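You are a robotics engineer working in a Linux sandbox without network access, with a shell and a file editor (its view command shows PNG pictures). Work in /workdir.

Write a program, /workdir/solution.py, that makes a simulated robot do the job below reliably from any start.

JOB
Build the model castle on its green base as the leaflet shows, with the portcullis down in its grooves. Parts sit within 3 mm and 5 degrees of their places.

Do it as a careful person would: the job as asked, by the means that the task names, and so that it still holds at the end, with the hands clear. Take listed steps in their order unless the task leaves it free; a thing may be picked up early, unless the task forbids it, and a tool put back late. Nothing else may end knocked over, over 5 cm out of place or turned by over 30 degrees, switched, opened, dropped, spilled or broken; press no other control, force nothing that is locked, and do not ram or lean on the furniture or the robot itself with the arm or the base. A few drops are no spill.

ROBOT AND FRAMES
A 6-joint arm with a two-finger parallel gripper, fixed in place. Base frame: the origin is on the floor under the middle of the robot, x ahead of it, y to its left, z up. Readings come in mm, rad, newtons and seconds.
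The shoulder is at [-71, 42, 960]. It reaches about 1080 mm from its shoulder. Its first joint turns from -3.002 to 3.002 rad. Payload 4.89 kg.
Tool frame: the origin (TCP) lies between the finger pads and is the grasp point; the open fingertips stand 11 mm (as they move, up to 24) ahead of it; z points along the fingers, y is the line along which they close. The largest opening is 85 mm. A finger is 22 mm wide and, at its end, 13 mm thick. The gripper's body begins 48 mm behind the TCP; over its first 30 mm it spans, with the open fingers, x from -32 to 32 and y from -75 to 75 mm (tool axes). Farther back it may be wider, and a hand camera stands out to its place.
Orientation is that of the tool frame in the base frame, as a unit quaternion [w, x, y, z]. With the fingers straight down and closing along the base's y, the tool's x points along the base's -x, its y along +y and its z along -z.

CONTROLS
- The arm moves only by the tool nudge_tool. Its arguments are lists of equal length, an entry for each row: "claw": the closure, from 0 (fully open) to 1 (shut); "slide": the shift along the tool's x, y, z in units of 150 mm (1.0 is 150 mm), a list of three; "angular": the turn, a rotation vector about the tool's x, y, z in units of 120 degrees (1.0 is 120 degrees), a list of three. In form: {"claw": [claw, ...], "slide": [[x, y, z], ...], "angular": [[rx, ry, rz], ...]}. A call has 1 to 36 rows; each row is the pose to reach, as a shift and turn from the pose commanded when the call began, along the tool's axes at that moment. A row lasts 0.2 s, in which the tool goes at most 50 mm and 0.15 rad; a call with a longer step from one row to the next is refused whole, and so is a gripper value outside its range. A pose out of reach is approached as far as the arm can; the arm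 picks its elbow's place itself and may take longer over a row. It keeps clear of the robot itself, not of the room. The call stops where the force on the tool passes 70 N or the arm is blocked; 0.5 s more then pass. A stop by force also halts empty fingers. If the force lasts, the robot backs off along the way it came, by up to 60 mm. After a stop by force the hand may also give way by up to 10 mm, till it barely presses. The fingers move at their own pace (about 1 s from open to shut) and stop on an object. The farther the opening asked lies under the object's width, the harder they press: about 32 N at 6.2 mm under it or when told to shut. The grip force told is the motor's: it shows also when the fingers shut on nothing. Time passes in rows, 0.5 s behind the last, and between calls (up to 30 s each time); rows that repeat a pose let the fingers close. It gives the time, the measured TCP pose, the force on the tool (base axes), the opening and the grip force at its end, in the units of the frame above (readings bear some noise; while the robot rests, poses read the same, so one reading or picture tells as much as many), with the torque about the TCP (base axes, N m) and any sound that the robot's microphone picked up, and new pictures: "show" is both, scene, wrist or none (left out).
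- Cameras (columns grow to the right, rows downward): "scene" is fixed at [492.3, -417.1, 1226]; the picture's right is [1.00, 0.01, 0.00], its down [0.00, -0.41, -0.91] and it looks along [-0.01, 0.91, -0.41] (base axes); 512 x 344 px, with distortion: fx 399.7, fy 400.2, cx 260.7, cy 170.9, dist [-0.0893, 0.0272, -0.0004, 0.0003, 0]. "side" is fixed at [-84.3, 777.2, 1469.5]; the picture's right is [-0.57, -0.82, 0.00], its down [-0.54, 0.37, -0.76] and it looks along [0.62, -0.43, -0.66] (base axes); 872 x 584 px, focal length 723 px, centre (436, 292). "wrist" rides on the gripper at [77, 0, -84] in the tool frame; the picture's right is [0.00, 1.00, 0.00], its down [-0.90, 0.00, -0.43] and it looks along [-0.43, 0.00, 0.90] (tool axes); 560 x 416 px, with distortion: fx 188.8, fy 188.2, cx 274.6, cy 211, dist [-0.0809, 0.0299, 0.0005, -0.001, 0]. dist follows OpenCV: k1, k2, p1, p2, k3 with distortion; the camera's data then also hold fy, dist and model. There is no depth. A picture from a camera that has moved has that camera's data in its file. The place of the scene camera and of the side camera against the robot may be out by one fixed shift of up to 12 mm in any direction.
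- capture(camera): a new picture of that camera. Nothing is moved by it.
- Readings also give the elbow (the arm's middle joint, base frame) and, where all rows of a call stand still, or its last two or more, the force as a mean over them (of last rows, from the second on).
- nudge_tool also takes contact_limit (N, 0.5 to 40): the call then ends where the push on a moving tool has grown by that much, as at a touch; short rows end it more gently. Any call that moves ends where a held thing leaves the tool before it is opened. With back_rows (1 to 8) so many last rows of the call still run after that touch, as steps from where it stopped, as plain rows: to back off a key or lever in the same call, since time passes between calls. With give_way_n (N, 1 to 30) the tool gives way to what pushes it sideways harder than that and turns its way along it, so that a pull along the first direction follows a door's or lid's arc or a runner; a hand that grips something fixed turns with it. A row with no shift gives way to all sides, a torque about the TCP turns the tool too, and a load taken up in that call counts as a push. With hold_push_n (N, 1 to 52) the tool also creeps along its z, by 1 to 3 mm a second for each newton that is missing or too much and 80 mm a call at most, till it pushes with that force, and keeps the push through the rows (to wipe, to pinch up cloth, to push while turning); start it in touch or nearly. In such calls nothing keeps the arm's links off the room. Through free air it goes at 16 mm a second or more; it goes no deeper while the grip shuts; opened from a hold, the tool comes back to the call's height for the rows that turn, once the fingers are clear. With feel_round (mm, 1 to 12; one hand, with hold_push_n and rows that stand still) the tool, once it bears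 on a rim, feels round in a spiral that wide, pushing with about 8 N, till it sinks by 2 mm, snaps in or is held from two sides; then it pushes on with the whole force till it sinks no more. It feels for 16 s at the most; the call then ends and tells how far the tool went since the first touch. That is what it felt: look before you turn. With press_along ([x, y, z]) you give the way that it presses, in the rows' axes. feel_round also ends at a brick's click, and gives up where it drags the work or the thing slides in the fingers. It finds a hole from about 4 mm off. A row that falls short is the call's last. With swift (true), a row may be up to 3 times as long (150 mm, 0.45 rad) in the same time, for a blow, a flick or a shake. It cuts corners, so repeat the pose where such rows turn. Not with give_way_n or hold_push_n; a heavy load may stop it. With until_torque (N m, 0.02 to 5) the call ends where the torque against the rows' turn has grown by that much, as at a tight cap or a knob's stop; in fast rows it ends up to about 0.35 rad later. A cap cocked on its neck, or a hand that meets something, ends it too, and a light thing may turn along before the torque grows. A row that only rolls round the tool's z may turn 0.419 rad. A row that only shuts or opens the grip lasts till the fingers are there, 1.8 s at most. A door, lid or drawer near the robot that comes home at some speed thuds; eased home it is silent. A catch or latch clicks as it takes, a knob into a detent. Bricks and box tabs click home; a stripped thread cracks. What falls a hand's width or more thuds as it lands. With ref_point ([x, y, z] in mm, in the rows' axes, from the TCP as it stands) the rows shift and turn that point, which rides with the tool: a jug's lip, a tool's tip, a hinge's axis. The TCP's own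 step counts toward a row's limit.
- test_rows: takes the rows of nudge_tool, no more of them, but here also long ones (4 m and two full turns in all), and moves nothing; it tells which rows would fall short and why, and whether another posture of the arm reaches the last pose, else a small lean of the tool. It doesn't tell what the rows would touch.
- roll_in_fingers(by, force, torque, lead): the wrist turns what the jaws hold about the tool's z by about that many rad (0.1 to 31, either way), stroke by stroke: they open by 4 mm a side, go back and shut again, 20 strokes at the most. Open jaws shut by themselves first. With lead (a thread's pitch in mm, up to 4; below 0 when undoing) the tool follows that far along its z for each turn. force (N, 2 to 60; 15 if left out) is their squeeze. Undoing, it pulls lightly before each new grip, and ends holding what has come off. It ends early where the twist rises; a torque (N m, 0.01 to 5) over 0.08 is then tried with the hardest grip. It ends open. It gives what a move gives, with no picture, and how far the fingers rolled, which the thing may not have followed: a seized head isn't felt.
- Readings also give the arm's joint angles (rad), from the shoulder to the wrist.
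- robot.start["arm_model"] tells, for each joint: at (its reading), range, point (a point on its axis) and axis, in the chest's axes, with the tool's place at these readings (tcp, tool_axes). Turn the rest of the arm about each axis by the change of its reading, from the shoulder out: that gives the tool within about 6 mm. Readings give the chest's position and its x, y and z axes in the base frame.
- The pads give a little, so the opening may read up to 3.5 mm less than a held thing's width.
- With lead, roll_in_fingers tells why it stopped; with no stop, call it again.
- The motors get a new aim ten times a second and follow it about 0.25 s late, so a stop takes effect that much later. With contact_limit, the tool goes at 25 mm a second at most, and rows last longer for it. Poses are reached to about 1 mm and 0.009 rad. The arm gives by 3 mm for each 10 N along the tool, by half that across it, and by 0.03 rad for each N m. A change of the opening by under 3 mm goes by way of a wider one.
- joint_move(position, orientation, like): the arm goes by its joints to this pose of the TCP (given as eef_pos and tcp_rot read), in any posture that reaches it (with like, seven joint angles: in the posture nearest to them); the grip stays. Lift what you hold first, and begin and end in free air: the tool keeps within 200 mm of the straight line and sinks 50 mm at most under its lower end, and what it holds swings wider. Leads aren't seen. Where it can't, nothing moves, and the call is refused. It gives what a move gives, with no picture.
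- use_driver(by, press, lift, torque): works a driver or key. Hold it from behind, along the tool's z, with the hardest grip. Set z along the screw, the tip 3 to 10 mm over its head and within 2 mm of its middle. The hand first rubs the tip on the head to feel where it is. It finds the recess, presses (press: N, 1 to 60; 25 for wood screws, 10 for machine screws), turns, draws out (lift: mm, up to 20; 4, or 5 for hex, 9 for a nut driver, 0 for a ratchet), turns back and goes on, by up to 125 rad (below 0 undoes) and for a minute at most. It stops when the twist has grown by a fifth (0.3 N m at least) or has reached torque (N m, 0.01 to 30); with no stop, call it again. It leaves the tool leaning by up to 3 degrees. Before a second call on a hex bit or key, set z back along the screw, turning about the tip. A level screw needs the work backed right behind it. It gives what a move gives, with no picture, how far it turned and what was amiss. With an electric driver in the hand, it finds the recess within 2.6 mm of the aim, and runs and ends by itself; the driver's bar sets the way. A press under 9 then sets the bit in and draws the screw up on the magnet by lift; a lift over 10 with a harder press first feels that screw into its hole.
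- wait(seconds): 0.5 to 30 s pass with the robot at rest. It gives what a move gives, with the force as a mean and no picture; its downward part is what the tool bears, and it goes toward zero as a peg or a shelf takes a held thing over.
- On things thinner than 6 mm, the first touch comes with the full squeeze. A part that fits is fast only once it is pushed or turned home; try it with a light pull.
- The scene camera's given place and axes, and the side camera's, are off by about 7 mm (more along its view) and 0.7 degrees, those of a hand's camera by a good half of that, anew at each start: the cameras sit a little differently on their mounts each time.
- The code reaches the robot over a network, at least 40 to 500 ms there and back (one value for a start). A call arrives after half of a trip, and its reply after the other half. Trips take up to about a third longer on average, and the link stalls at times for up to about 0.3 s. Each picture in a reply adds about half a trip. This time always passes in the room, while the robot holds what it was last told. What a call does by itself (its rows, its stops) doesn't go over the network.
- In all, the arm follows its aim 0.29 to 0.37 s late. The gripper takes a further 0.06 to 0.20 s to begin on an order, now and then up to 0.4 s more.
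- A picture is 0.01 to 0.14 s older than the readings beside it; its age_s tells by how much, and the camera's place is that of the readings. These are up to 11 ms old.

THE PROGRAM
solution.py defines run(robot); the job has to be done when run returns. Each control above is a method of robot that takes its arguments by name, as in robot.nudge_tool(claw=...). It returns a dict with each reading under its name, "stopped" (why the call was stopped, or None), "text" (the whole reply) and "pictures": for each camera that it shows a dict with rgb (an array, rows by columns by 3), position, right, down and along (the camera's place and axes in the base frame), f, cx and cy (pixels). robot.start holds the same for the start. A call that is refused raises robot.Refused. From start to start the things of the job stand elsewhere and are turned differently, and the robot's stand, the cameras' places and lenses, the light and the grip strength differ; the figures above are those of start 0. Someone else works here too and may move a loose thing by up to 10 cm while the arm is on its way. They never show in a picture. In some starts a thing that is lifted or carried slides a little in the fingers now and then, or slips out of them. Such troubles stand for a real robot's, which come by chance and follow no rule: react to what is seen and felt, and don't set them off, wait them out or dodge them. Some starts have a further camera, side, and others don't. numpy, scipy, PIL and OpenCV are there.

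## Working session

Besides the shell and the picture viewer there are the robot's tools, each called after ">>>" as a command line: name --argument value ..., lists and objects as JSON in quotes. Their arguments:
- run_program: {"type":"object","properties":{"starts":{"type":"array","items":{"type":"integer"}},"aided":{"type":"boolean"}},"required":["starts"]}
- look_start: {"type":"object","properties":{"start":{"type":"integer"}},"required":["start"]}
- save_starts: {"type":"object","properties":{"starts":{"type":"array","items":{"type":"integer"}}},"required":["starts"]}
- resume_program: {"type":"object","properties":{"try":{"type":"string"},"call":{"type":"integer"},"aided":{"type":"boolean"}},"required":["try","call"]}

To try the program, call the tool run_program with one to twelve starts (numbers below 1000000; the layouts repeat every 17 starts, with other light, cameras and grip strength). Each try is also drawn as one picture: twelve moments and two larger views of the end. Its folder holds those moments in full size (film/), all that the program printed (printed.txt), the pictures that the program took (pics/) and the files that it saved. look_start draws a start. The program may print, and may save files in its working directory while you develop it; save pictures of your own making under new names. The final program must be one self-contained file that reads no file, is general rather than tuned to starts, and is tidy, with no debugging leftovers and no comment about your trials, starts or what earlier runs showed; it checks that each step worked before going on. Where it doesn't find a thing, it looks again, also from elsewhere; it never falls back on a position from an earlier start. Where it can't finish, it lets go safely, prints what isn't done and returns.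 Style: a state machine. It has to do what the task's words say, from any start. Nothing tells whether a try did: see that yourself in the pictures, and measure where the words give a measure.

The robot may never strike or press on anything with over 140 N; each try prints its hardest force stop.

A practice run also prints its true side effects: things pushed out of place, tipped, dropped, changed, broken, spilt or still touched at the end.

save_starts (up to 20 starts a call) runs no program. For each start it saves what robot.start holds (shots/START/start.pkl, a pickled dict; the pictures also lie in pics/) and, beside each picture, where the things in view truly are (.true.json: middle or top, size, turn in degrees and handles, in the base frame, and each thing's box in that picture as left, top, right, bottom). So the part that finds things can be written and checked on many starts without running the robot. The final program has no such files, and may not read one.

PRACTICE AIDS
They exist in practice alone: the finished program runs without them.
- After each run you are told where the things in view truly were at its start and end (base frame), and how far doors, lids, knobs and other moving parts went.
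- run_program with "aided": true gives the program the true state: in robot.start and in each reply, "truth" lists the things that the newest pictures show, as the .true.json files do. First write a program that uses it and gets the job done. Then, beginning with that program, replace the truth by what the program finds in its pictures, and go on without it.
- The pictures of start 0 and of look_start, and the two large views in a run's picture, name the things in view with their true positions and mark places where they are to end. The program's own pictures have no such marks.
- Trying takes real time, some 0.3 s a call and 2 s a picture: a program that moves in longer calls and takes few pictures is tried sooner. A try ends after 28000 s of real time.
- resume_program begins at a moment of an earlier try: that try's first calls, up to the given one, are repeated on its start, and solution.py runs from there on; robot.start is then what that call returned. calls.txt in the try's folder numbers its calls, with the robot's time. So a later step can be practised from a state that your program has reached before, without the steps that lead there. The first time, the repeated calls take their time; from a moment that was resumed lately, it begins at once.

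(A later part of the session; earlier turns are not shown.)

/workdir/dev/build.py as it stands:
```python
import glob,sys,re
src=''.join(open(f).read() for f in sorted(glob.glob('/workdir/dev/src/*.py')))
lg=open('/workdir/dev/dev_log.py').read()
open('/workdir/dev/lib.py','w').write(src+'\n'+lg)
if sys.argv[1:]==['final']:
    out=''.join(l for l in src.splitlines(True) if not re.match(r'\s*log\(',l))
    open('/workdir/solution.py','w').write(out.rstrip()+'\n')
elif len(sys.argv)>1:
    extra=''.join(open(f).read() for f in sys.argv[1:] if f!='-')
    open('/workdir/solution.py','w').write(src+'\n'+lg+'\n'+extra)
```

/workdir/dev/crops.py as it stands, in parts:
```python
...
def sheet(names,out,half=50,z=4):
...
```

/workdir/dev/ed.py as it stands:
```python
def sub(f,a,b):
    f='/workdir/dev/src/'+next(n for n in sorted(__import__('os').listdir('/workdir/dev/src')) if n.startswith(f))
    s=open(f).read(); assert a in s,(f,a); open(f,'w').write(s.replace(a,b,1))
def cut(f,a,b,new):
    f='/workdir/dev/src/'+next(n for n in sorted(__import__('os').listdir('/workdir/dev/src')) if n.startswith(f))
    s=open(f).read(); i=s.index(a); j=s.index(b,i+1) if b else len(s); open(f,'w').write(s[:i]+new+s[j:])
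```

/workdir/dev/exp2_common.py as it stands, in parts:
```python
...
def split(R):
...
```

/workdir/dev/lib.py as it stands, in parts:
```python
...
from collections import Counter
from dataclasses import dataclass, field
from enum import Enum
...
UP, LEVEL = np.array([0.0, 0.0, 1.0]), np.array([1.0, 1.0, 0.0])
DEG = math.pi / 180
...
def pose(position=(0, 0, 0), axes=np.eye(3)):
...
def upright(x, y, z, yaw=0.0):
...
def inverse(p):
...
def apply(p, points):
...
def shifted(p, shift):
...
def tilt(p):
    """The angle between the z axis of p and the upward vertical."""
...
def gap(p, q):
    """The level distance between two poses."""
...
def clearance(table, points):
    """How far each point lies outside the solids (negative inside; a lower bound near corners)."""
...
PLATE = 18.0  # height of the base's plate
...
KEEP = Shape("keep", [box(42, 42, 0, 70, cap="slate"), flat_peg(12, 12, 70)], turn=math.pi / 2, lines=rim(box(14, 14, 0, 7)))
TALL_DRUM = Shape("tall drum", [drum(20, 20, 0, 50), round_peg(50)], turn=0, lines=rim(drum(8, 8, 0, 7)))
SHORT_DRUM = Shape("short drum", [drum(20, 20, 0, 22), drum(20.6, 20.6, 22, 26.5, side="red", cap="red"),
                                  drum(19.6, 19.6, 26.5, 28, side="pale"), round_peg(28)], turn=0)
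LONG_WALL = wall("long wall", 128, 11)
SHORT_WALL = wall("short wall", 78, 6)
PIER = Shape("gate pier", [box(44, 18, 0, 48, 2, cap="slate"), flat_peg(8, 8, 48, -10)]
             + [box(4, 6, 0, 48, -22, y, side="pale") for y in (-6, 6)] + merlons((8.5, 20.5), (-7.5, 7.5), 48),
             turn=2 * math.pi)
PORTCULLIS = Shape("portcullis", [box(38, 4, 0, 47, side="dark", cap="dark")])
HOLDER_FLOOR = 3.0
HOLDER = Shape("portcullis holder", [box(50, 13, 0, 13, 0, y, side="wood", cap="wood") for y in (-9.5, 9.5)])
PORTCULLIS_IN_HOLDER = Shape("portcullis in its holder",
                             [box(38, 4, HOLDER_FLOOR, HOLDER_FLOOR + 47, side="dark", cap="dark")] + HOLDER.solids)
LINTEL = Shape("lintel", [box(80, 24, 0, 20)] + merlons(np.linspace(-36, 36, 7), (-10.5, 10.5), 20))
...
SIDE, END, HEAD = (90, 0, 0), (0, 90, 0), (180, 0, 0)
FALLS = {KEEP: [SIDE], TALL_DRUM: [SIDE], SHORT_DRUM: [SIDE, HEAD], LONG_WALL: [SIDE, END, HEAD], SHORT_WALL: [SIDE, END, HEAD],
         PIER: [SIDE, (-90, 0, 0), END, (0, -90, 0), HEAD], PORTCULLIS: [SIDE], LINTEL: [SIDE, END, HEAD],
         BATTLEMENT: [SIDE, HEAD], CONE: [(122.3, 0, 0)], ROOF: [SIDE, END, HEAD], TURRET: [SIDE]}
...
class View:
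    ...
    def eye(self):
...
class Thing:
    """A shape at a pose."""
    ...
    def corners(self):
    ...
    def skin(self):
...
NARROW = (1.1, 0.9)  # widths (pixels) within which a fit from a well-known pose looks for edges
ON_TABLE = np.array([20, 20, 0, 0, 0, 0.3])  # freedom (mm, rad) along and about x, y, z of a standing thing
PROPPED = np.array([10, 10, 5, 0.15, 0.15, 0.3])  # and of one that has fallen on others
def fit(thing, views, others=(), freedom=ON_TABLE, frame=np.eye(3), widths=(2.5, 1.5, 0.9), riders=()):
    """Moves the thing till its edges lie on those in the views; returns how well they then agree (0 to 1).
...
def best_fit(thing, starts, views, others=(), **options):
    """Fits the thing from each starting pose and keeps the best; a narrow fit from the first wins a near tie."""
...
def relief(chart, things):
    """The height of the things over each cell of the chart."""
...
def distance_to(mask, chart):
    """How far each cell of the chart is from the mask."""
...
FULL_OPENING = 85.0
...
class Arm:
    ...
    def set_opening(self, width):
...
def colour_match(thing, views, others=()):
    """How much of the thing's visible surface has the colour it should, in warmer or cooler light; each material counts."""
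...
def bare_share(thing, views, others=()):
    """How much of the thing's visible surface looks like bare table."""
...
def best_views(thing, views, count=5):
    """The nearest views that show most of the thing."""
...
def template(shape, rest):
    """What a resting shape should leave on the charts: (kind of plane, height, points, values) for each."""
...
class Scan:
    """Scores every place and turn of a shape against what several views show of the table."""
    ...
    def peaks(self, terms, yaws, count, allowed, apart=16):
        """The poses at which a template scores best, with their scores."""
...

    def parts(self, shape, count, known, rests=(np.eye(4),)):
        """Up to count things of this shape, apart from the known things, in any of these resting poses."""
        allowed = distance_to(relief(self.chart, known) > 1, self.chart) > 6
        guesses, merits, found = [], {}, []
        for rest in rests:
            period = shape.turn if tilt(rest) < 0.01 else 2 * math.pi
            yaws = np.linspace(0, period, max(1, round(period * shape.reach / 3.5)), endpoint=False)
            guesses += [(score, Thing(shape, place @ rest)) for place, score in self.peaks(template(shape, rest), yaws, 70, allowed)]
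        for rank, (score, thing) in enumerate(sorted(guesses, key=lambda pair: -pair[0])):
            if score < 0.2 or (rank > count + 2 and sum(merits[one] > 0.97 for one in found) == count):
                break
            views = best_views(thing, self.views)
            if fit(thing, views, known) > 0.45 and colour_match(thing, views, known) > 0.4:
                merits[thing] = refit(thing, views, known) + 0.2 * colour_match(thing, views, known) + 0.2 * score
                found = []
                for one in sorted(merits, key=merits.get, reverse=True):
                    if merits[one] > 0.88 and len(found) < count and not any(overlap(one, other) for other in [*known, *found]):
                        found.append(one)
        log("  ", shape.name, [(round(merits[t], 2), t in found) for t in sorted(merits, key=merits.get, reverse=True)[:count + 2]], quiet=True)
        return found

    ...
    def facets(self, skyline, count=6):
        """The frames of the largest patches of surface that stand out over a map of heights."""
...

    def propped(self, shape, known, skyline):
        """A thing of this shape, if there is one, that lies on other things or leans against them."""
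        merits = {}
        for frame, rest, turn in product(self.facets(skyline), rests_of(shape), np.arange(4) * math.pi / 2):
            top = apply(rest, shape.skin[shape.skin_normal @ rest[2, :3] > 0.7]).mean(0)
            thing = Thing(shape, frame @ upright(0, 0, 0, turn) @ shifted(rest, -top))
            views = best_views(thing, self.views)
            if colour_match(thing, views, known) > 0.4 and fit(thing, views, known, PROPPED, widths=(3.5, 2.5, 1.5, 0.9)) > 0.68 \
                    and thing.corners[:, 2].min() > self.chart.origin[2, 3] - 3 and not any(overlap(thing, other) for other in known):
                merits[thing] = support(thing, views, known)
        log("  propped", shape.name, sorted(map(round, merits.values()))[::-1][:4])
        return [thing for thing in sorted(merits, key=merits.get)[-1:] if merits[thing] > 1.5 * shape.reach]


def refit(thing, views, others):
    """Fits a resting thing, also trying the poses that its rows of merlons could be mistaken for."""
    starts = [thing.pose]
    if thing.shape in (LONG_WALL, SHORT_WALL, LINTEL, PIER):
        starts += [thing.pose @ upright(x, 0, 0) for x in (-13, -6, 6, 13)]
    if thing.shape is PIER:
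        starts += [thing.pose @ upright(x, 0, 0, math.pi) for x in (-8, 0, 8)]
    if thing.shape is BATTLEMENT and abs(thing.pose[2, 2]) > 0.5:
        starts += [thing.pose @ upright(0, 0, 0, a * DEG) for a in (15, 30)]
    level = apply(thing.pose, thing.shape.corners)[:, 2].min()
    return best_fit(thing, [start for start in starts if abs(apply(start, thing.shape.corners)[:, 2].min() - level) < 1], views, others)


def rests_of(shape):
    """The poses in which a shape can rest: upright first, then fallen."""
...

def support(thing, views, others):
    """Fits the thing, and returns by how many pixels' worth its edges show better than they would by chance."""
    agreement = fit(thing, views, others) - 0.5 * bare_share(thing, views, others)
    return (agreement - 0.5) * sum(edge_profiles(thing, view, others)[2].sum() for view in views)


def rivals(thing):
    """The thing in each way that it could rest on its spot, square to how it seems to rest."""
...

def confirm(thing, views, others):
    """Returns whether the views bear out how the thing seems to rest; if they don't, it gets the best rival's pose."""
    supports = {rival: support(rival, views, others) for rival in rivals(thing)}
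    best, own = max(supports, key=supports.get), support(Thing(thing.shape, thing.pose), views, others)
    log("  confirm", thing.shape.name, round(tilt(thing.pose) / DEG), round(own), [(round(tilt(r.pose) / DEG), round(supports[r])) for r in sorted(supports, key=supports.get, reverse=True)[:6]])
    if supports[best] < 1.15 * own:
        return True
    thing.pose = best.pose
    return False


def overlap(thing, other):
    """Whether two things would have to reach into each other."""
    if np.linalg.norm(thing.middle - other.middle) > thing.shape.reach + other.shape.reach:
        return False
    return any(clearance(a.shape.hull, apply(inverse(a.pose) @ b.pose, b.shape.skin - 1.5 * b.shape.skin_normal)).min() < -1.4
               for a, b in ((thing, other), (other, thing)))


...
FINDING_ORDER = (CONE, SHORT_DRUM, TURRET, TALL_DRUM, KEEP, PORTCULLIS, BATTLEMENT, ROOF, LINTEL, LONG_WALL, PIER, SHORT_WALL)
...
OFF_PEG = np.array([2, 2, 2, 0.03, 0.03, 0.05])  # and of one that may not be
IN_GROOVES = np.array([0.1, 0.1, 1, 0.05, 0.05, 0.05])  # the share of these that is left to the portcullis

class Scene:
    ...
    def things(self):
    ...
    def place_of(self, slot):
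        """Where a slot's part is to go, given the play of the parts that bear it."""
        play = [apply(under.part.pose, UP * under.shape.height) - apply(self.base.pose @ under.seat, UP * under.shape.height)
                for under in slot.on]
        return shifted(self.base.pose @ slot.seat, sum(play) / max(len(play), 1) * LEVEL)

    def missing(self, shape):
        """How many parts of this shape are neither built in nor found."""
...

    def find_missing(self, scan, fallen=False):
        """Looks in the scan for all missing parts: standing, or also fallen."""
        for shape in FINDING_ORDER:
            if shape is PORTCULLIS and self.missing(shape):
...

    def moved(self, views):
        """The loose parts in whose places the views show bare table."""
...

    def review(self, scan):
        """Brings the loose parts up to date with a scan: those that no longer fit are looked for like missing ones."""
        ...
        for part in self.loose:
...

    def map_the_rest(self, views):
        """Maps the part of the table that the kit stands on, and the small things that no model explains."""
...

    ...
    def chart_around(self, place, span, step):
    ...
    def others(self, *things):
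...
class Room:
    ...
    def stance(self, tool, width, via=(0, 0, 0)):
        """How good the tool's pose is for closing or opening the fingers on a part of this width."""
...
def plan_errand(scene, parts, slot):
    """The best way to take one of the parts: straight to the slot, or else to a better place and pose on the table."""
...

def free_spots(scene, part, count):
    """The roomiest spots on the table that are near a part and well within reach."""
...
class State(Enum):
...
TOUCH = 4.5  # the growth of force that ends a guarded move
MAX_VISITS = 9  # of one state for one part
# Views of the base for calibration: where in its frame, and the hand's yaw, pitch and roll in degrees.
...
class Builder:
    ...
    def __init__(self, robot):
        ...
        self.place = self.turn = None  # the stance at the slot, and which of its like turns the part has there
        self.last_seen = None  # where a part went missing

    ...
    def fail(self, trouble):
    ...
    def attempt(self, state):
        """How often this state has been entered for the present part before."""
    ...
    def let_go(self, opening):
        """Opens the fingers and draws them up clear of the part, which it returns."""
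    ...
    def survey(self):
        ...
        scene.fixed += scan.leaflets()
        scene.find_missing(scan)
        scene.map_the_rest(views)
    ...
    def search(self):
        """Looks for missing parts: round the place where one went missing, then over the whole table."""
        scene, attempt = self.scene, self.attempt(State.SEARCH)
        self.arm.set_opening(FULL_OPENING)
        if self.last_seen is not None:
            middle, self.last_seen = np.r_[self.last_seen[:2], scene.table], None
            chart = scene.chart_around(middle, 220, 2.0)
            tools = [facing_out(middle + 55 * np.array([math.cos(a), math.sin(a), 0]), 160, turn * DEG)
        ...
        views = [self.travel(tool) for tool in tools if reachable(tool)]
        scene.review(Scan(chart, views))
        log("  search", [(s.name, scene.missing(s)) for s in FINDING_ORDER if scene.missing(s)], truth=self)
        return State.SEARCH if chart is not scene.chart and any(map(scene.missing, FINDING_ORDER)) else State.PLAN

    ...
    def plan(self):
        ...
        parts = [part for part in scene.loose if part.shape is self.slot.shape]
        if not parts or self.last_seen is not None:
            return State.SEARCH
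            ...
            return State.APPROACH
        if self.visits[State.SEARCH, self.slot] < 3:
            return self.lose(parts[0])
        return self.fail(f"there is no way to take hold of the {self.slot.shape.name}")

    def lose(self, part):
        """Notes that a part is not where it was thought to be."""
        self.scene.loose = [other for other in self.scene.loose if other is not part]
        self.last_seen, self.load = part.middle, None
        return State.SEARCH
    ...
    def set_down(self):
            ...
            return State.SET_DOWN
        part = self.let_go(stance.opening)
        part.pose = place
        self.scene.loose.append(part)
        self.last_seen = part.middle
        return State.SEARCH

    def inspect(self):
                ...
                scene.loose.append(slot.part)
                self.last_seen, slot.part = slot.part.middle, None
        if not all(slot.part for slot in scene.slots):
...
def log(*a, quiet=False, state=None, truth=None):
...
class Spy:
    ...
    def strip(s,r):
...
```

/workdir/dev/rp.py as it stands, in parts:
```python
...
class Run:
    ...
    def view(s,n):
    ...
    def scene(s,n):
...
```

```bash
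cd /workdir/dev; p(){ echo "== $1"; awk -v a=$2 -v b=$3 '/^\[/{n=substr($1,2)+0} n>=a&&n<=b' ../runs/023_start$1/out.txt | grep -v "^\[.*\(PLAN\|APPROACH\|LIFT\)" | grep -v "lying tall drum \[0. 1. 0.\] \[ 361" | cut -c1-150; }; p 212 364 505; p 213 652 693; p 214 140 165; cat > t61.py <<'E'
from rp import *
ims=[]
for name,n in (('023_start213',212),('023_start213',685),('023_start214',150),('023_start212',415)):
    R=Run(name); ns=[i for i in R.pics if i>n][:5]
    for i in (ns[0],ns[2],ns[4]): ims.append(cv2.putText(R.view(i).rgb[...,::-1].copy(),f'{name[-3:]} {i}',(5,20),0,.7,(0,255,255),2)[:340])
sheet(ims,3)
E
python3 t61.py
```

```text
== 212
[364] 1151s CARRY long wall
  STRESS drop long wall from [-68. 226.  52.]
  dropped long wall [-15. -18.  52.]
[368] 1160s SEARCH long wall
  propped battlement []
  confirm long wall 180 491 [(0, 538), (0, 538), (180, 491), (180, 491), (90, -426), (90, -492)]
  search [('battlement', -1)] TRUTH tall tower drum [ 222.  -83. -738.] tilt 90
  STRESS lying long wall [ 0.  0. -1.] [-79. 224.  21.]
[375] 1180s SEARCH long wall
  propped battlement []
  search [('battlement', -1)] TRUTH tall tower drum [ 222.  -83. -738.] tilt 90
  STRESS lying long wall [ 0.  0. -1.] [-78. 224.  21.]
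  errand [-78. 224.  42.] cost 47.6 open 36 lean 38 NOTE detour
  follow 0.88 1.1 0.2 col 0.92 bare 0.0
[400] 1314s GRASP long wall
  follow 0.88 0.5 0.1 col 0.89 bare 0.0
  closed 14.1 14.0 [-0.7 -0.4 -0.3] [0.9 0.3 1.2]
  gripped 0.86 [0.3 0.4 0.2] 0.1
  in hand 0.86 [-0.2  0.   0. ] [ 0.1 -0.2 -0.2] 33.5 like 0.96 0.45
[408] 1329s SET_DOWN long wall
  set down at [-177.   73.   83.] 8.3
  in hand 0.86 [-0.4  0.1  0.2] [ 0.1 -0.7 -0.1] 34.1 like 0.38 0.20
  set down True [-0.9  0.6 -0.7]
[415] 1356s SEARCH long wall
  propped battlement []
  search [('battlement', -1)] TRUTH tall tower drum [ 222.  -83. -738.] tilt 90; long castle wall [-0.  0. -0.] tilt 90
  STRESS lying long wall [ 1.  0. -0.] [-158.   91.   64.]
[421] 1375s SEARCH long wall
  propped battlement []
  search [('battlement', -1)] TRUTH tall tower drum [ 222.  -83. -738.] tilt 90; long castle wall [-0.  0. -0.] tilt 90
  STRESS lying long wall [ 1.  0. -0.] [-158.   91.   64.]
  errand [-173.   77.   64.] cost 26.6 open 36 lean 45 NOTE detour
  follow 0.6 1.6 6.3 col 0.78 bare 0.02
[445] 1500s GRASP long wall
  follow 0.4 0.1 2.1 col 0.71 bare 0.06
  no grasp None [ 0.7  1.3 -1.8]
[450] 1511s SEARCH long wall
  propped battlement []
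  confirm long wall 90 538 [(90, 538), (90, 318), (90, -272), (90, -281), (180, -382), (180, -382)]
  search [('battlement', -1)] TRUTH tall tower drum [ 222.  -83. -738.] tilt 90; long castle wall [-0.  1. -0.] tilt 90
  STRESS lying long wall [-1.  0.  0.] [-158.   91.   64.]
[456] 1530s SEARCH long wall
  propped battlement []
  search [('battlement', -1)] TRUTH tall tower drum [ 222.  -82. -738.] tilt 90; long castle wall [-0.  1. -0.] tilt 90
  STRESS lying long wall [-1.  0.  0.] [-158.   91.   64.]
  errand [-143.  105.   64.] cost 26.7 open 36 lean 45 NOTE detour
  follow 0.82 0.5 0.1 col 0.86 bare 0.0
[480] 1662s GRASP long wall
  follow 0.81 0.6 0.1 col 0.86 bare 0.0
  closed 13.7 14.0 [0.4 0.2 0.3] [ 0.1 -0.3  0. ]
  gripped 0.74 [-0.4  0.6 -0.4] 0.3
  in hand 0.82 [ 0.7 -0.4 -0.2] [0.1 0.7 0.4] 33.6 like 0.76 0.13
[488] 1678s SET_DOWN long wall
  set down at [-217.  107.   31.] 5.9
  in hand 0.88 [ 0.4 -0.2 -0.1] [-0.2  0.5 -0.1] 33.5 like 0.53 0.12
  set down True [-0.4  0.3 -0.8]
[495] 1701s SEARCH long wall
  propped battlement []
  search [('battlement', -1)] TRUTH tall tower drum [ 222.  -82. -738.] tilt 90
[502] 1722s SEARCH long wall
  STRESS FAIL long wall I could not find a missing part
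  errand [-273.   27.    0.] cost 9.0 open 36 lean 0 
  follow 0.74 0.1 0.2 col 0.9 bare 0.0
[503] 1747s GRASP short wall
  follow 0.76 0.2 0.1 col 0.66 bare 0.02
  closed 13.9 14 [0.5 0.5 0. ] [0.4 0.  0.3]
  gripped 0.8 [-0.1  0.   0. ] 0.2
== 213
[652] 1430s CARRY short wall
  STRESS drop short wall from [116.  -8.  81.]
  dropped short wall [  0. 106.  82.]
[656] 1441s SEARCH short wall
  propped tall drum []
  propped battlement []
  confirm short wall 180 297 [(0, 362), (0, 362), (180, 297), (180, 297), (90, 75), (90, 52)]
  search [('tall drum', -1), ('battlement', -1)] TRUTH tall tower drum [ 1.  0. -1.] tilt 180
[662] 1460s SEARCH short wall
  propped tall drum []
  propped battlement []
  search [('tall drum', -1), ('battlement', -1)] TRUTH tall tower drum [ 0.  1. -1.] tilt 180
  errand [133. -29.   0.] cost inf open 0 lean 180 
[685] 1545s SEARCH short wall
  propped tall drum []
  propped battlement []
  confirm short wall 180 299 [(0, 348), (0, 348), (180, 299), (180, 299), (90, 73), (90, 47)]
  search [('tall drum', -1), ('battlement', -1)] TRUTH tall tower drum [ 0. -0. -1.] tilt 180
[692] 1595s SEARCH short wall
  propped tall drum []
  propped battlement []
  search [('tall drum', -1), ('battlement', -1)] TRUTH tall tower drum [ 0.  1. -1.] tilt 180
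== 214
[140] 354s CARRY tall drum
  STRESS drop tall drum from [196.  95.  71.]
  dropped tall drum [-77. -66.  71.]
[144] 366s SEARCH tall drum
  confirm tall drum 90 273 [(90, 273), (90, 248), (90, 77), (90, 52), (0, -41), (0, -41)]
  search [] TRUTH tall tower drum [-1.  0.  0.] tilt 90
  STRESS lying tall drum [0. 1. 0.] [244. 112.  20.]
  errand [217. 101.  20.] cost inf open 0 lean 180 
[150] 384s SEARCH tall drum
  confirm tall drum 90 254 [(90, 254), (90, 240), (90, 63), (90, 54), (0, -18), (0, -18)]
  search [] TRUTH tall tower drum [-1.  1.  0.] tilt 90
  STRESS lying tall drum [0. 1. 0.] [244. 111.  20.]
  errand [217. 102.  20.] cost inf open 0 lean 180 
[157] 414s SEARCH tall drum
  confirm tall drum 90 251 [(90, 251), (90, 234), (90, 67), (90, 44), (0, -14), (0, -14)]
  search [] TRUTH tall tower drum [-1.  0.  0.] tilt 90
  STRESS lying tall drum [0. 1. 0.] [244. 111.  20.]
  errand [217. 101.  20.] cost inf open 0 lean 180 
[164] 444s GIVE_UP tall drum
  STRESS FAIL tall drum there is no way to take hold of the tall drum
  errand [-14. 231.   0.] cost 11.5 open 36 lean 8 
  follow 0.66 0.3 0.1 col 0.94 bare 0.0
```

View /workdir/v/a.png

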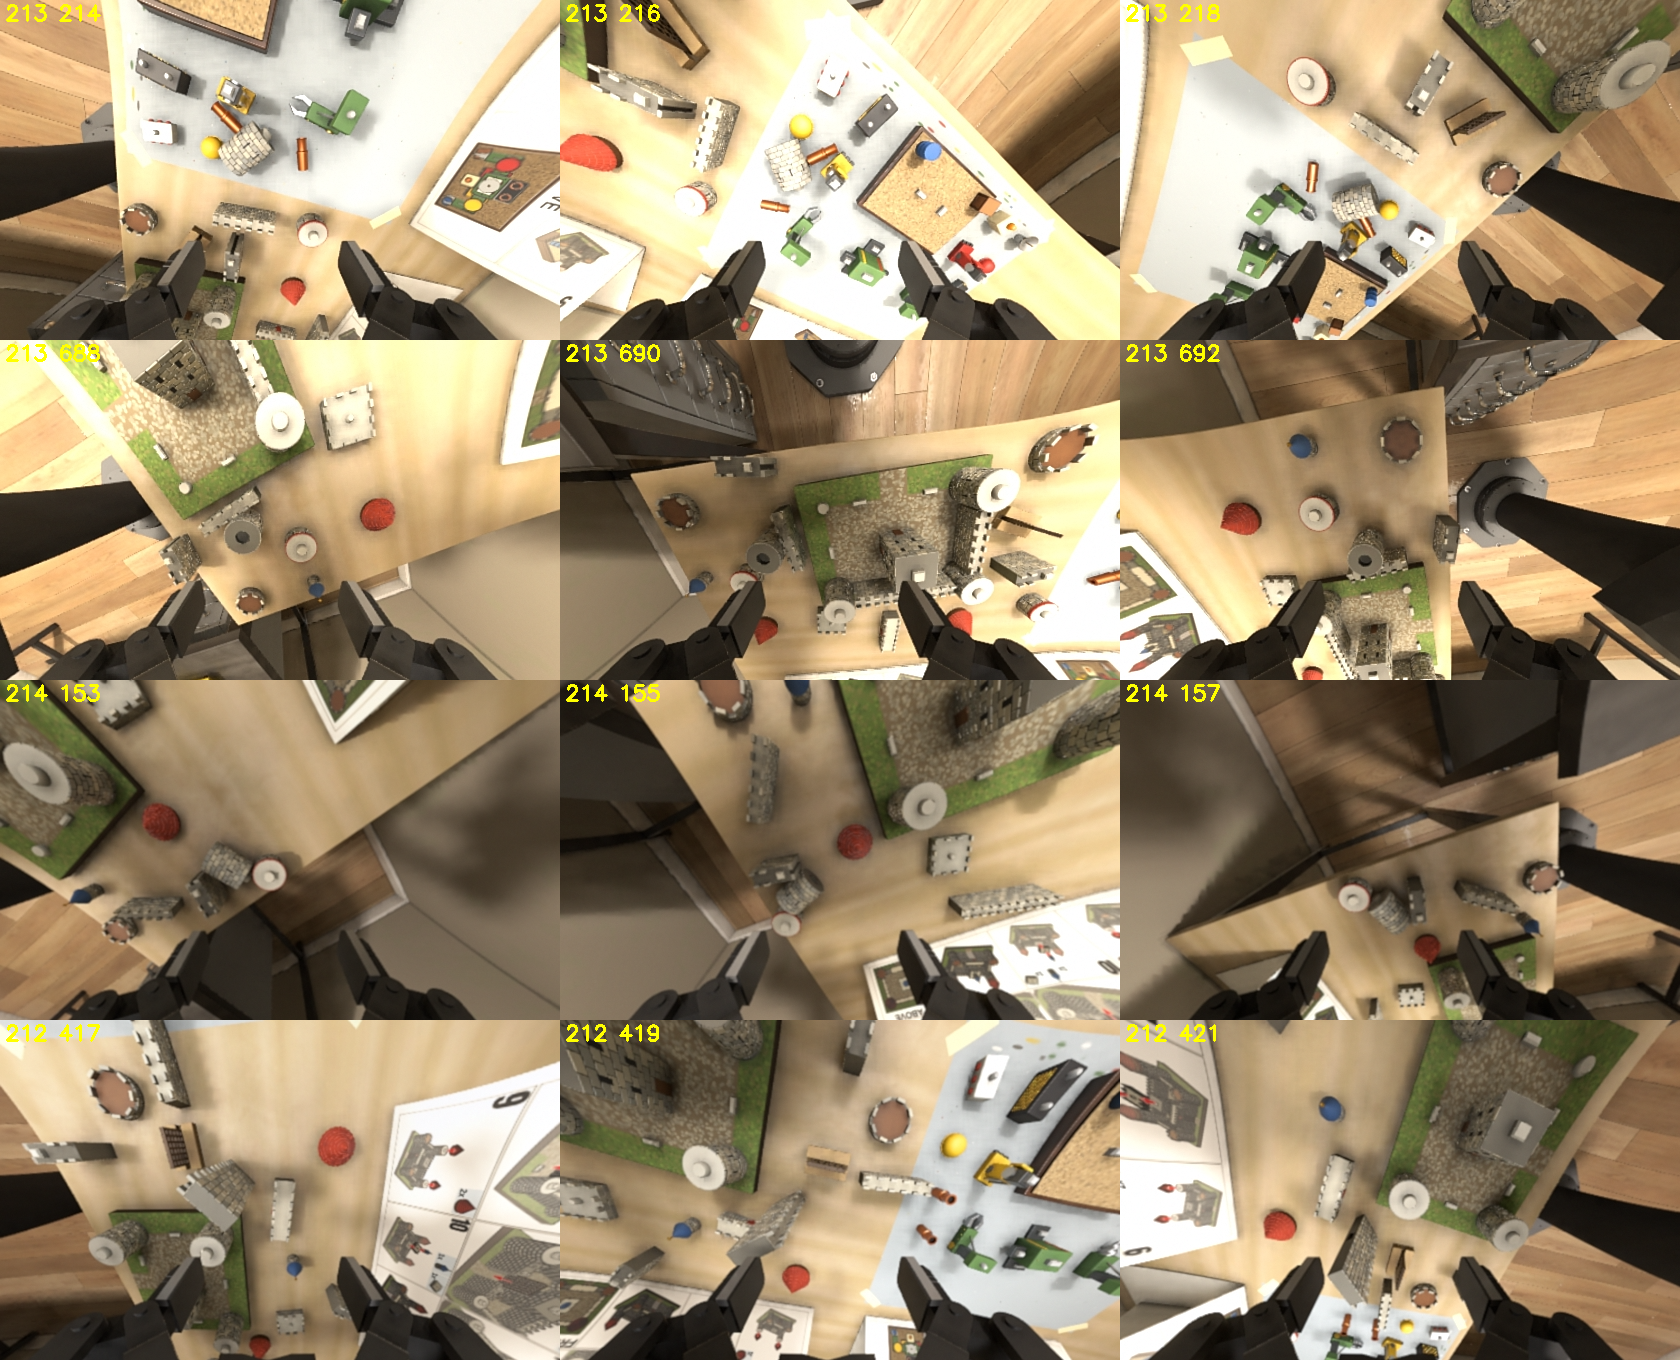

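```bash
cd /workdir/dev; cat > t65.py <<'E'
from rp import *
CASES=(('023_start210',500),('023_start211',476),('023_start213',827),('023_start214',530),('023_start214',567))
def case(name,n):
    R=Run(name); ns=[i for i in R.pics if i>n][:5]; S=R.scene(n); V=[R.view(k) for k in ns]
    S.loose=[t for t in S.loose if t.shape is not PORTCULLIS]; S.holder=next(t for t in S.fixed if t.shape is HOLDER)
    mid=np.mean([v.tool[:3,3] for v in V],0); mid[2]=S.table
    return R,S,V,mid
def stats(S,V,t,holder):
    O=[o for o in S.things if o is not S.holder]+[holder]; views=best_views(t,V)
    a=fit(Thing(t.shape,t.pose),views,O,ON_TABLE/20,widths=NARROW)
    u=Thing(t.shape,t.pose); s=support(u,views,O)
    return f"{apply(inverse(S.base.pose),t.middle).round()} tilt {tilt(t.pose)/DEG:.0f} narrow {a:.2f} bare {bare_share(t,views,O):.2f} sup {s:.0f} moved {gap(u.pose,t.pose):.1f}"
if __name__=='__main__':
  for name,n in CASES:
    R,S,V,mid=case(name,n); scan=Scan(S.chart_around(mid,220,2),V); print(name)
    for both in scan.parts(PORTCULLIS_IN_HOLDER,1,S.others(S.holder)):
        print('   phantom',stats(S,V,Thing(PORTCULLIS,shifted(both.pose,UP*3)),Thing(HOLDER,both.pose)))
    for t in scan.parts(PORTCULLIS,2,S.things,rests_of(PORTCULLIS)): print('   bare',stats(S,V,t,S.holder))
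  for name in ('023_start210','023_start211','023_start212','023_start213','023_start214','023_start215','019_start200','019_start201','019_start203','019_start205'):
    R=Run(name); n=[x['n'] for x in R.snaps if x['state']=='PLAN'][0]; S=R.scene(n); S.holder=next(t for t in S.fixed if t.shape is HOLDER)
    V=[R.view(k) for k in R.pics if n-20<k<=n]; t=next(t for t in S.loose if t.shape is PORTCULLIS); S.loose.remove(t)
    print(name,'true',stats(S,V,t,S.holder))
E
python3 t65.py; tail -5 /tmp/allx.txt
```

```text
023_start210
   phantom [-183.   36.   26.] tilt 0 narrow 0.42 bare 0.34 sup -41 moved 8.8
   bare [   5. -218.   23.] tilt 0 narrow 0.66 bare 0.00 sup 64 moved 7.4
023_start211
   phantom [-177.  -11.   26.] tilt 0 narrow 0.48 bare 0.21 sup -53 moved 5.9
   bare [-135.  -11.   23.] tilt 0 narrow 0.81 bare 0.00 sup 218 moved 0.0
023_start213
   phantom [-169.    2.   26.] tilt 0 narrow 0.45 bare 0.07 sup -42 moved 4.3
   bare [-129.  -14.   23.] tilt 0 narrow 0.77 bare 0.01 sup 193 moved 0.0
   bare [  -1. -202.   23.] tilt 0 narrow 0.59 bare 0.00 sup 44 moved 2.8
023_start214
   phantom [-222.  -10.   26.] tilt 0 narrow 0.50 bare 0.22 sup -65 moved 3.2
   bare [-175.  -20.   24.] tilt 0 narrow 0.85 bare 0.01 sup 251 moved 0.0
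023_start214
   phantom [-223.  -10.   26.] tilt 0 narrow 0.52 bare 0.13 sup -23 moved 6.8
   bare [-176.  -20.   24.] tilt 0 narrow 0.84 bare 0.01 sup 229 moved 0.0
   bare [ -88. -203.   24.] tilt 0 narrow 0.62 bare 0.05 sup 40 moved 2.4
023_start210 true [-183.   36.   26.] tilt 0 narrow 0.78 bare 0.00 sup 223 moved 0.1
023_start211 true [-177.  -11.   26.] tilt 0 narrow 0.80 bare 0.00 sup 228 moved 0.2
023_start212 true [-193.   29.   26.] tilt 0 narrow 0.77 bare 0.00 sup 201 moved 0.2
023_start213 true [-169.    2.   26.] tilt 0 narrow 0.77 bare 0.00 sup 196 moved 0.0
023_start214 true [-222.  -10.   26.] tilt 0 narrow 0.76 bare 0.01 sup 179 moved 1.1
023_start215 true [-214.    7.   26.] tilt 0 narrow 0.81 bare 0.00 sup 188 moved 0.4
019_start200 true [-176.    8.   26.] tilt 0 narrow 0.79 bare 0.00 sup 212 moved 0.2
019_start201 true [-163.    7.   26.] tilt 0 narrow 0.80 bare 0.00 sup 228 moved 0.2
019_start203 true [-218.   -9.   26.] tilt 0 narrow 0.76 bare 0.00 sup 194 moved 0.1
019_start205 true [-173.   11.   26.] tilt 0 narrow 0.78 bare 0.00 sup 191 moved 0.1
   portcullis [(0.99, True), (0.9, True), (0.87, False), (0.84, False)]
   portcullis in its holder [(1.04, True), (0.99, False), (0.84, False)]
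   portcullis [(1.18, True), (0.89, False), (0.87, False), (0.87, False)]
   portcullis in its holder [(1.07, True), (0.84, False), (0.84, False)]
   portcullis [(1.17, True), (0.97, False), (0.95, True), (0.92, False)]
```

```bash
cd /workdir/dev; python3 - <<'E'
import glob,re,collections
D=collections.defaultdict(list)
for d in sorted(glob.glob('/workdir/runs/0[12]*')):
    try: L=open(d+'/out.txt').read().splitlines()
    except: continue
    for l in L:
        m=re.match(r'  confirm (\D+) (\d+) (-?\d+) \[\((\d+), (-?\d+)\)',l)
        if m: D[m.group(1)].append((int(m.group(5)),d[-12:].strip('/s')))
from lib import *
for s in FINDING_ORDER:
    v=sorted(D[s.name]); print(s.name,round(s.reach),len(v),v[:7],[x[0] for x in v[7:12]])
E
```

```text
cone roof 29 20 [(182, '023_start214'), (209, '018_start109'), (209, '018_start110'), (244, '019_start207'), (252, '017_start60'), (253, '023_start212'), (253, '023_start214')] [254, 254, 254, 257, 258]
short drum 27 13 [(95, '023_start215'), (587, '023_start214'), (595, '023_start213'), (604, '023_start212'), (605, '014_start25'), (612, '016_start45'), (619, '023_start212')] [635, 645, 655, 659, 672]
turret 27 15 [(157, '014_start25'), (183, '017_start56'), (184, '017_start53'), (191, '023_start210'), (203, '023_start212'), (204, '017_start60'), (212, '014_start25')] [212, 225, 225, 225, 226]
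tall drum 35 45 [(34, '023_start212'), (177, '017_start51'), (209, '017_start57'), (221, '015_start31'), (222, '017_start60'), (224, '017_start60'), (225, '017_start60')] [232, 239, 240, 251, 254]
keep 49 11 [(384, '019_start207'), (445, '019_start203'), (455, '017_start51'), (463, '019_start200'), (465, '014_start25'), (492, '014_start25'), (502, '017_start53')] [509, 515, 519, 597]
portcullis 30 0 [] []
battlement 24 22 [(-21, '023_start212'), (-18, '023_start211'), (-18, '023_start214'), (-15, '023_start213'), (192, '014_start25'), (204, '016_start50'), (232, '023_start213')] [281, 290, 314, 328, 331]
keep roof 35 12 [(234, '023_start211'), (284, '019_start200'), (301, '023_start212'), (313, '017_start53'), (337, '017_start53'), (337, '017_start53'), (350, '023_start214')] [370, 384, 385, 405, 422]
lintel 44 9 [(336, '017_start53'), (413, '017_start51'), (422, '017_start51'), (422, '017_start51'), (423, '017_start51'), (424, '017_start51'), (437, '017_start51')] [444, 465]
long wall 68 21 [(8, '017_start51'), (10, '023_start211'), (42, '018_start105'), (165, '023_start211'), (294, '023_start211'), (538, '023_start212'), (538, '023_start212')] [559, 584, 585, 591, 599]
gate pier 38 9 [(301, '017_start57'), (326, '023_start214'), (328, '014_start25'), (332, '023_start213'), (374, '014_start25'), (399, '023_start213'), (406, '017_start63')] [416, 417]
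short wall 45 24 [(314, '017_start57'), (348, '023_start213'), (356, '017_start53'), (362, '023_start213'), (364, '017_start53'), (369, '017_start60'), (376, '017_start57')] [387, 390, 392, 395, 396]
```

```bash
cd /workdir/dev; python3 - <<'E'
from ed import *
# kit
sub('20','FALLS = {KEEP: [SIDE], TALL_DRUM: [SIDE], SHORT_DRUM: [SIDE, HEAD], LONG_WALL: [SIDE, END, HEAD], SHORT_WALL: [SIDE, END, HEAD],\n         PIER: [SIDE, (-90, 0, 0), END, (0, -90, 0), HEAD], PORTCULLIS: [SIDE], LINTEL',
 'FALLS = {KEEP: [SIDE, HEAD], TALL_DRUM: [SIDE, HEAD], SHORT_DRUM: [SIDE, HEAD], LONG_WALL: [SIDE, END, HEAD],\n         SHORT_WALL: [SIDE, END, HEAD], PIER: [SIDE, (-90, 0, 0), END, (0, -90, 0), HEAD], PORTCULLIS: [SIDE, END], LINTEL')
# scan.parts at a level
sub('55','''    def parts(self, shape, count, known, rests=(np.eye(4),)):
        """Up to count things of this shape, apart from the known things, in any of these resting poses."""
        allowed = distance_to(relief(self.chart, known) > 1, self.chart) > 6
        guesses, merits, found = [], {}, []
        for rest in rests:
''','''    def parts(self, shape, count, known, rests=(np.eye(4),), level=0.0):
        """Up to count things of this shape, apart from the known things, in any of these resting poses on this level."""
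        heights = relief(self.chart, known)
        allowed = (distance_to(heights > level + 1, self.chart) > 6) & (heights > level - 1)
        guesses, merits, found = [], {}, []
        for rest in rests if allowed.any() else ():
            terms = [(kind, height + level, points, values) for kind, height, points, values in template(shape, rest)]
''')
sub('55','''            guesses += [(score, Thing(shape, place @ rest)) for place, score in self.peaks(template(shape, rest), yaws, 70, allowed)]''',
'''            guesses += [(score, Thing(shape, shifted(place @ rest, UP * level))) for place, score in self.peaks(terms, yaws, 70, allowed)]''')
cut('55','    def propped(','def refit(','''    def propped(self, shape, known, skyline):
        """Things of this shape that seem to lie on other things or to lean against them."""
        for frame, rest, turn in product(self.facets(skyline), rests_of(shape), np.arange(4) * math.pi / 2):
            top = apply(rest, shape.skin[shape.skin_normal @ rest[2, :3] > 0.7]).mean(0)
            thing = Thing(shape, frame @ upright(0, 0, 0, turn) @ shifted(rest, -top))
            views = best_views(thing, self.views)
            if colour_match(thing, views, known) > 0.4 and fit(thing, views, known, PROPPED, widths=(3.5, 2.5, 1.5, 0.9)) > 0.68 \\
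                    and thing.corners[:, 2].min() > self.chart.origin[2, 3] - 3:
                yield thing


''')
cut('55','def confirm(','def overlap(','')
sub('55','''def support(thing, views, others):
    """Fits the thing, and returns by how many pixels' worth its edges show better than they would by chance."""
''','''def support(thing, views, others):
    """Fits the thing, and returns by how many pixels' worth its edges show better than they would by chance."""
''')
sub('60','''IN_GROOVES =''','''SURE = 75  # the support at which a find counts
IN_GROOVES =''')
cut('60','    def find_missing(','    def moved(','''    def find_in_holder(self, scan):
        for both in scan.parts(PORTCULLIS_IN_HOLDER, 1, self.others(self.holder)):
            holder, part = Thing(HOLDER, both.pose), Thing(PORTCULLIS, shifted(both.pose, UP * HOLDER_FLOOR))
            if support(Thing(PORTCULLIS, part.pose), best_views(part, scan.views), [holder, *self.others(self.holder)]) > SURE:
                self.fixed, self.holder = [thing for thing in self.fixed if thing is not self.holder] + [holder], holder
                self.loose.append(part)

    def find_standing(self, scan):
        """Looks for all parts as they are laid out."""
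        for shape in FINDING_ORDER:
            if shape is PORTCULLIS:
                self.find_in_holder(scan)
            else:
                self.loose += scan.parts(shape, self.missing(shape), self.things)

    def find_fallen(self, scan, shape, guesses):
        """Looks for the missing parts of a shape in any pose: at the guesses, on the table, on the base, and on other things."""
        known = self.things
        for level in (0, PLATE):
            guesses = guesses + scan.parts(shape, self.missing(shape), known, rests_of(shape), level)
        merits = {thing: 1.0 for guess in guesses for thing in [Thing(shape, guess.pose), *rivals(guess)]}
        merits.update((thing, 0.85) for thing in scan.propped(shape, known, np.maximum(*self.heights(scan.chart))))
        for thing in merits:
            merits[thing] *= support(thing, best_views(thing, scan.views), known)
        log("  confirm", shape.name, [(round(tilt(t.pose) / DEG), *apply(inverse(self.base.pose), t.middle).round().astype(int).tolist(), round(merits[t])) for t in sorted(merits, key=merits.get, reverse=True)[:9]])
        for thing in sorted(merits, key=merits.get, reverse=True):
            if merits[thing] > SURE and self.missing(shape) and not any(overlap(thing, other) for other in self.things):
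                self.loose.append(thing)

''')
cut('60','    def review(','    def map_the_rest','''    def review(self, scan, sought):
        """Brings the loose parts up to date with a scan: the sought one and those that no longer fit are looked for anew."""
        doubtful, moved = [], self.moved(scan.views)
        for part in self.loose:
            views = [view for view in best_views(part, scan.views) if np.linalg.norm(view.eye - part.middle) < 330]
            trial = Thing(part.shape, part.pose)
            if len(views) > 1 and part not in moved:
                if part is not sought and best_fit(trial, [part.pose], views, self.others(part)) > 0.66:
                    part.pose = trial.pose
                else:
                    doubtful.append(part)
        self.loose = [part for part in self.loose if part not in doubtful + moved]
        if self.missing(PORTCULLIS):
            self.find_in_holder(scan)
        for shape in filter(self.missing, FINDING_ORDER):
            self.find_fallen(scan, shape, [part for part in doubtful if part.shape is shape])
        for part in doubtful:
            if self.missing(part.shape) and not any(overlap(part, other) for other in self.loose):
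                self.loose.append(part)

''')
sub('60','''                for under in slot.on]''','''                for under in slot.on if under.part]''')
sub('65','''def free_spots(''','''def plan_clearing(scene, part):
    """An errand, if there is one, that moves the nearest of a part's loose neighbours out of the way."""
    gaps = {other: clearance(other.shape.hull, apply(inverse(other.pose), part.skin)).min()
            for other in scene.loose if other is not part and other.shape is not PORTCULLIS}
    for other in sorted((other for other in gaps if gaps[other] < 45), key=gaps.get):
        errand = plan_errand(scene, [other], next(slot for slot in scene.slots if slot.shape is other.shape and not slot.part))
        if errand.cost < math.inf:
            return errand if errand.rest is not None else replace(errand, rest=np.eye(4))
    return None


def free_spots(''')
sub('00','import dataclass, field','import dataclass, field, replace')
sub('70','MAX_VISITS = 9','MAX_VISITS = 12')
sub('70','self.last_seen = None  # where a part went missing','self.sought = None  # a part that is to be looked for where it was last')
sub('70','scene.find_missing(scan)','scene.find_standing(scan)')
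sub('70','''        scene, attempt = self.scene, self.attempt(State.SEARCH)
        self.arm.set_opening(FULL_OPENING)
        if self.last_seen is not None:
            middle, self.last_seen = np.r_[self.last_seen[:2], scene.table], None
''','''        scene, attempt, sought, self.sought = self.scene, self.attempt(State.SEARCH), self.sought, None
        self.arm.set_opening(FULL_OPENING)
        if sought:
            middle = np.r_[sought.middle[:2], scene.table]
''')
sub('70','scene.review(Scan(chart, views))','scene.review(Scan(chart, views), sought)')
sub('70','State.SEARCH if chart is not scene.chart and any','State.SEARCH if sought and any')
sub('70','if not parts or self.last_seen is not None:','if not parts or self.sought:')
sub('70','''        if self.visits[State.SEARCH, self.slot] < 3:
            return self.lose(parts[0])
        return self.fail(''','''        if self.visits[State.SEARCH, self.slot] < 2:
            return self.lose(parts[0])
        self.errand = plan_clearing(scene, parts[0])
        log("  NOTE clearing", self.errand and self.errand.part.shape.name)
        return State.APPROACH if self.errand else self.fail(''')
sub('70','self.last_seen, self.load = part.middle, None','self.sought, self.load = part, None')
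sub('70','''        part = self.let_go(stance.opening)
        part.pose = place
        self.scene.loose.append(part)
        self.last_seen = part.middle
''','''        self.sought = self.let_go(stance.opening)
        self.sought.pose = place
        self.scene.loose.append(self.sought)
''')
sub('70','self.last_seen, slot.part = slot.part.middle, None','self.sought, slot.part = slot.part, None')
E
sed -i 's/last_seen/sought/g' stress*.py; grep -n "last_seen\|find_missing" src/*.py; python3 build.py; cat > t66.py <<'E'
from rp import *
def redo(name,n):
    """repeat the review of the SEARCH that began at call n"""
    R=Run(name); i=[k for k,x in enumerate(R.snaps) if x['n']==n and x['state']=='SEARCH'][0]; x=R.snaps[i]; end=R.snaps[i+1]['n']
    R.snap=lambda n:x
    S=R.scene(n); V=[R.view(k) for k in R.pics if n<k<=end]; S.holder=next((t for t in S.fixed if t.shape is HOLDER),None)
    for sl in S.slots:
        if sl.part and sl.part.pose[1,3]<-1500: sl.part=None
    if len(V)<8:
        mid=np.mean([v.tool[:3,3] for v in V],0); mid[2]=S.table; chart=S.chart_around(mid,220,2)
    else: chart=S.chart
    sought=S.loose[-1] if R.snaps[i-1]['state']=='SET_DOWN' else None
    before=list(S.loose); t0=time.time(); print('==',name,n,len(V),'sought',sought and sought.shape.name)
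    S.review(Scan(chart,V),sought)
    tr=[c[2]['truth'] for c in R.calls[:end+1] if c[2].get('truth')]
    for t in S.loose:
        if t not in before:
            s=''
            T=[u for u in (tr[-1] if tr else []) if t.shape.name.split()[-1] in u['name']]
            if T: u=min(T,key=lambda u:np.linalg.norm(u['centre']-t.middle)); s=f"truth off {(u['centre']-t.middle).round()} tilt {u.get('tilt')}"
            print('   ->',t.shape.name,apply(inverse(S.base.pose),t.middle).round(),'tilt',round(tilt(t.pose)/DEG),s)
    print('   missing',[s.name for s in FINDING_ORDER if S.missing(s)],round(time.time()-t0),'s',flush=True)
    return R,S,V
if __name__=='__main__':
    for a in sys.argv[1:]:
        r,s,n=a.split(':'); redo(f'{r}_start{s}',int(n))
E
(python3 t66.py 023:210:500 023:211:476 023:211:173 023:211:179 023:211:232 023:213:187 023:213:212 023:213:236 > /tmp/a.txt 2>&1 & python3 t66.py 023:212:368 023:212:415 023:214:144 023:214:530 023:215:525 023:212:919 023:212:1100 > /tmp/b.txt 2>&1; wait); cat /tmp/a.txt /tmp/b.txt | cut -c1-260
```

```text
Still running in the background as job /tmp/bash_jobs.1000/efc8a10d3d1b (pid 3014).
```

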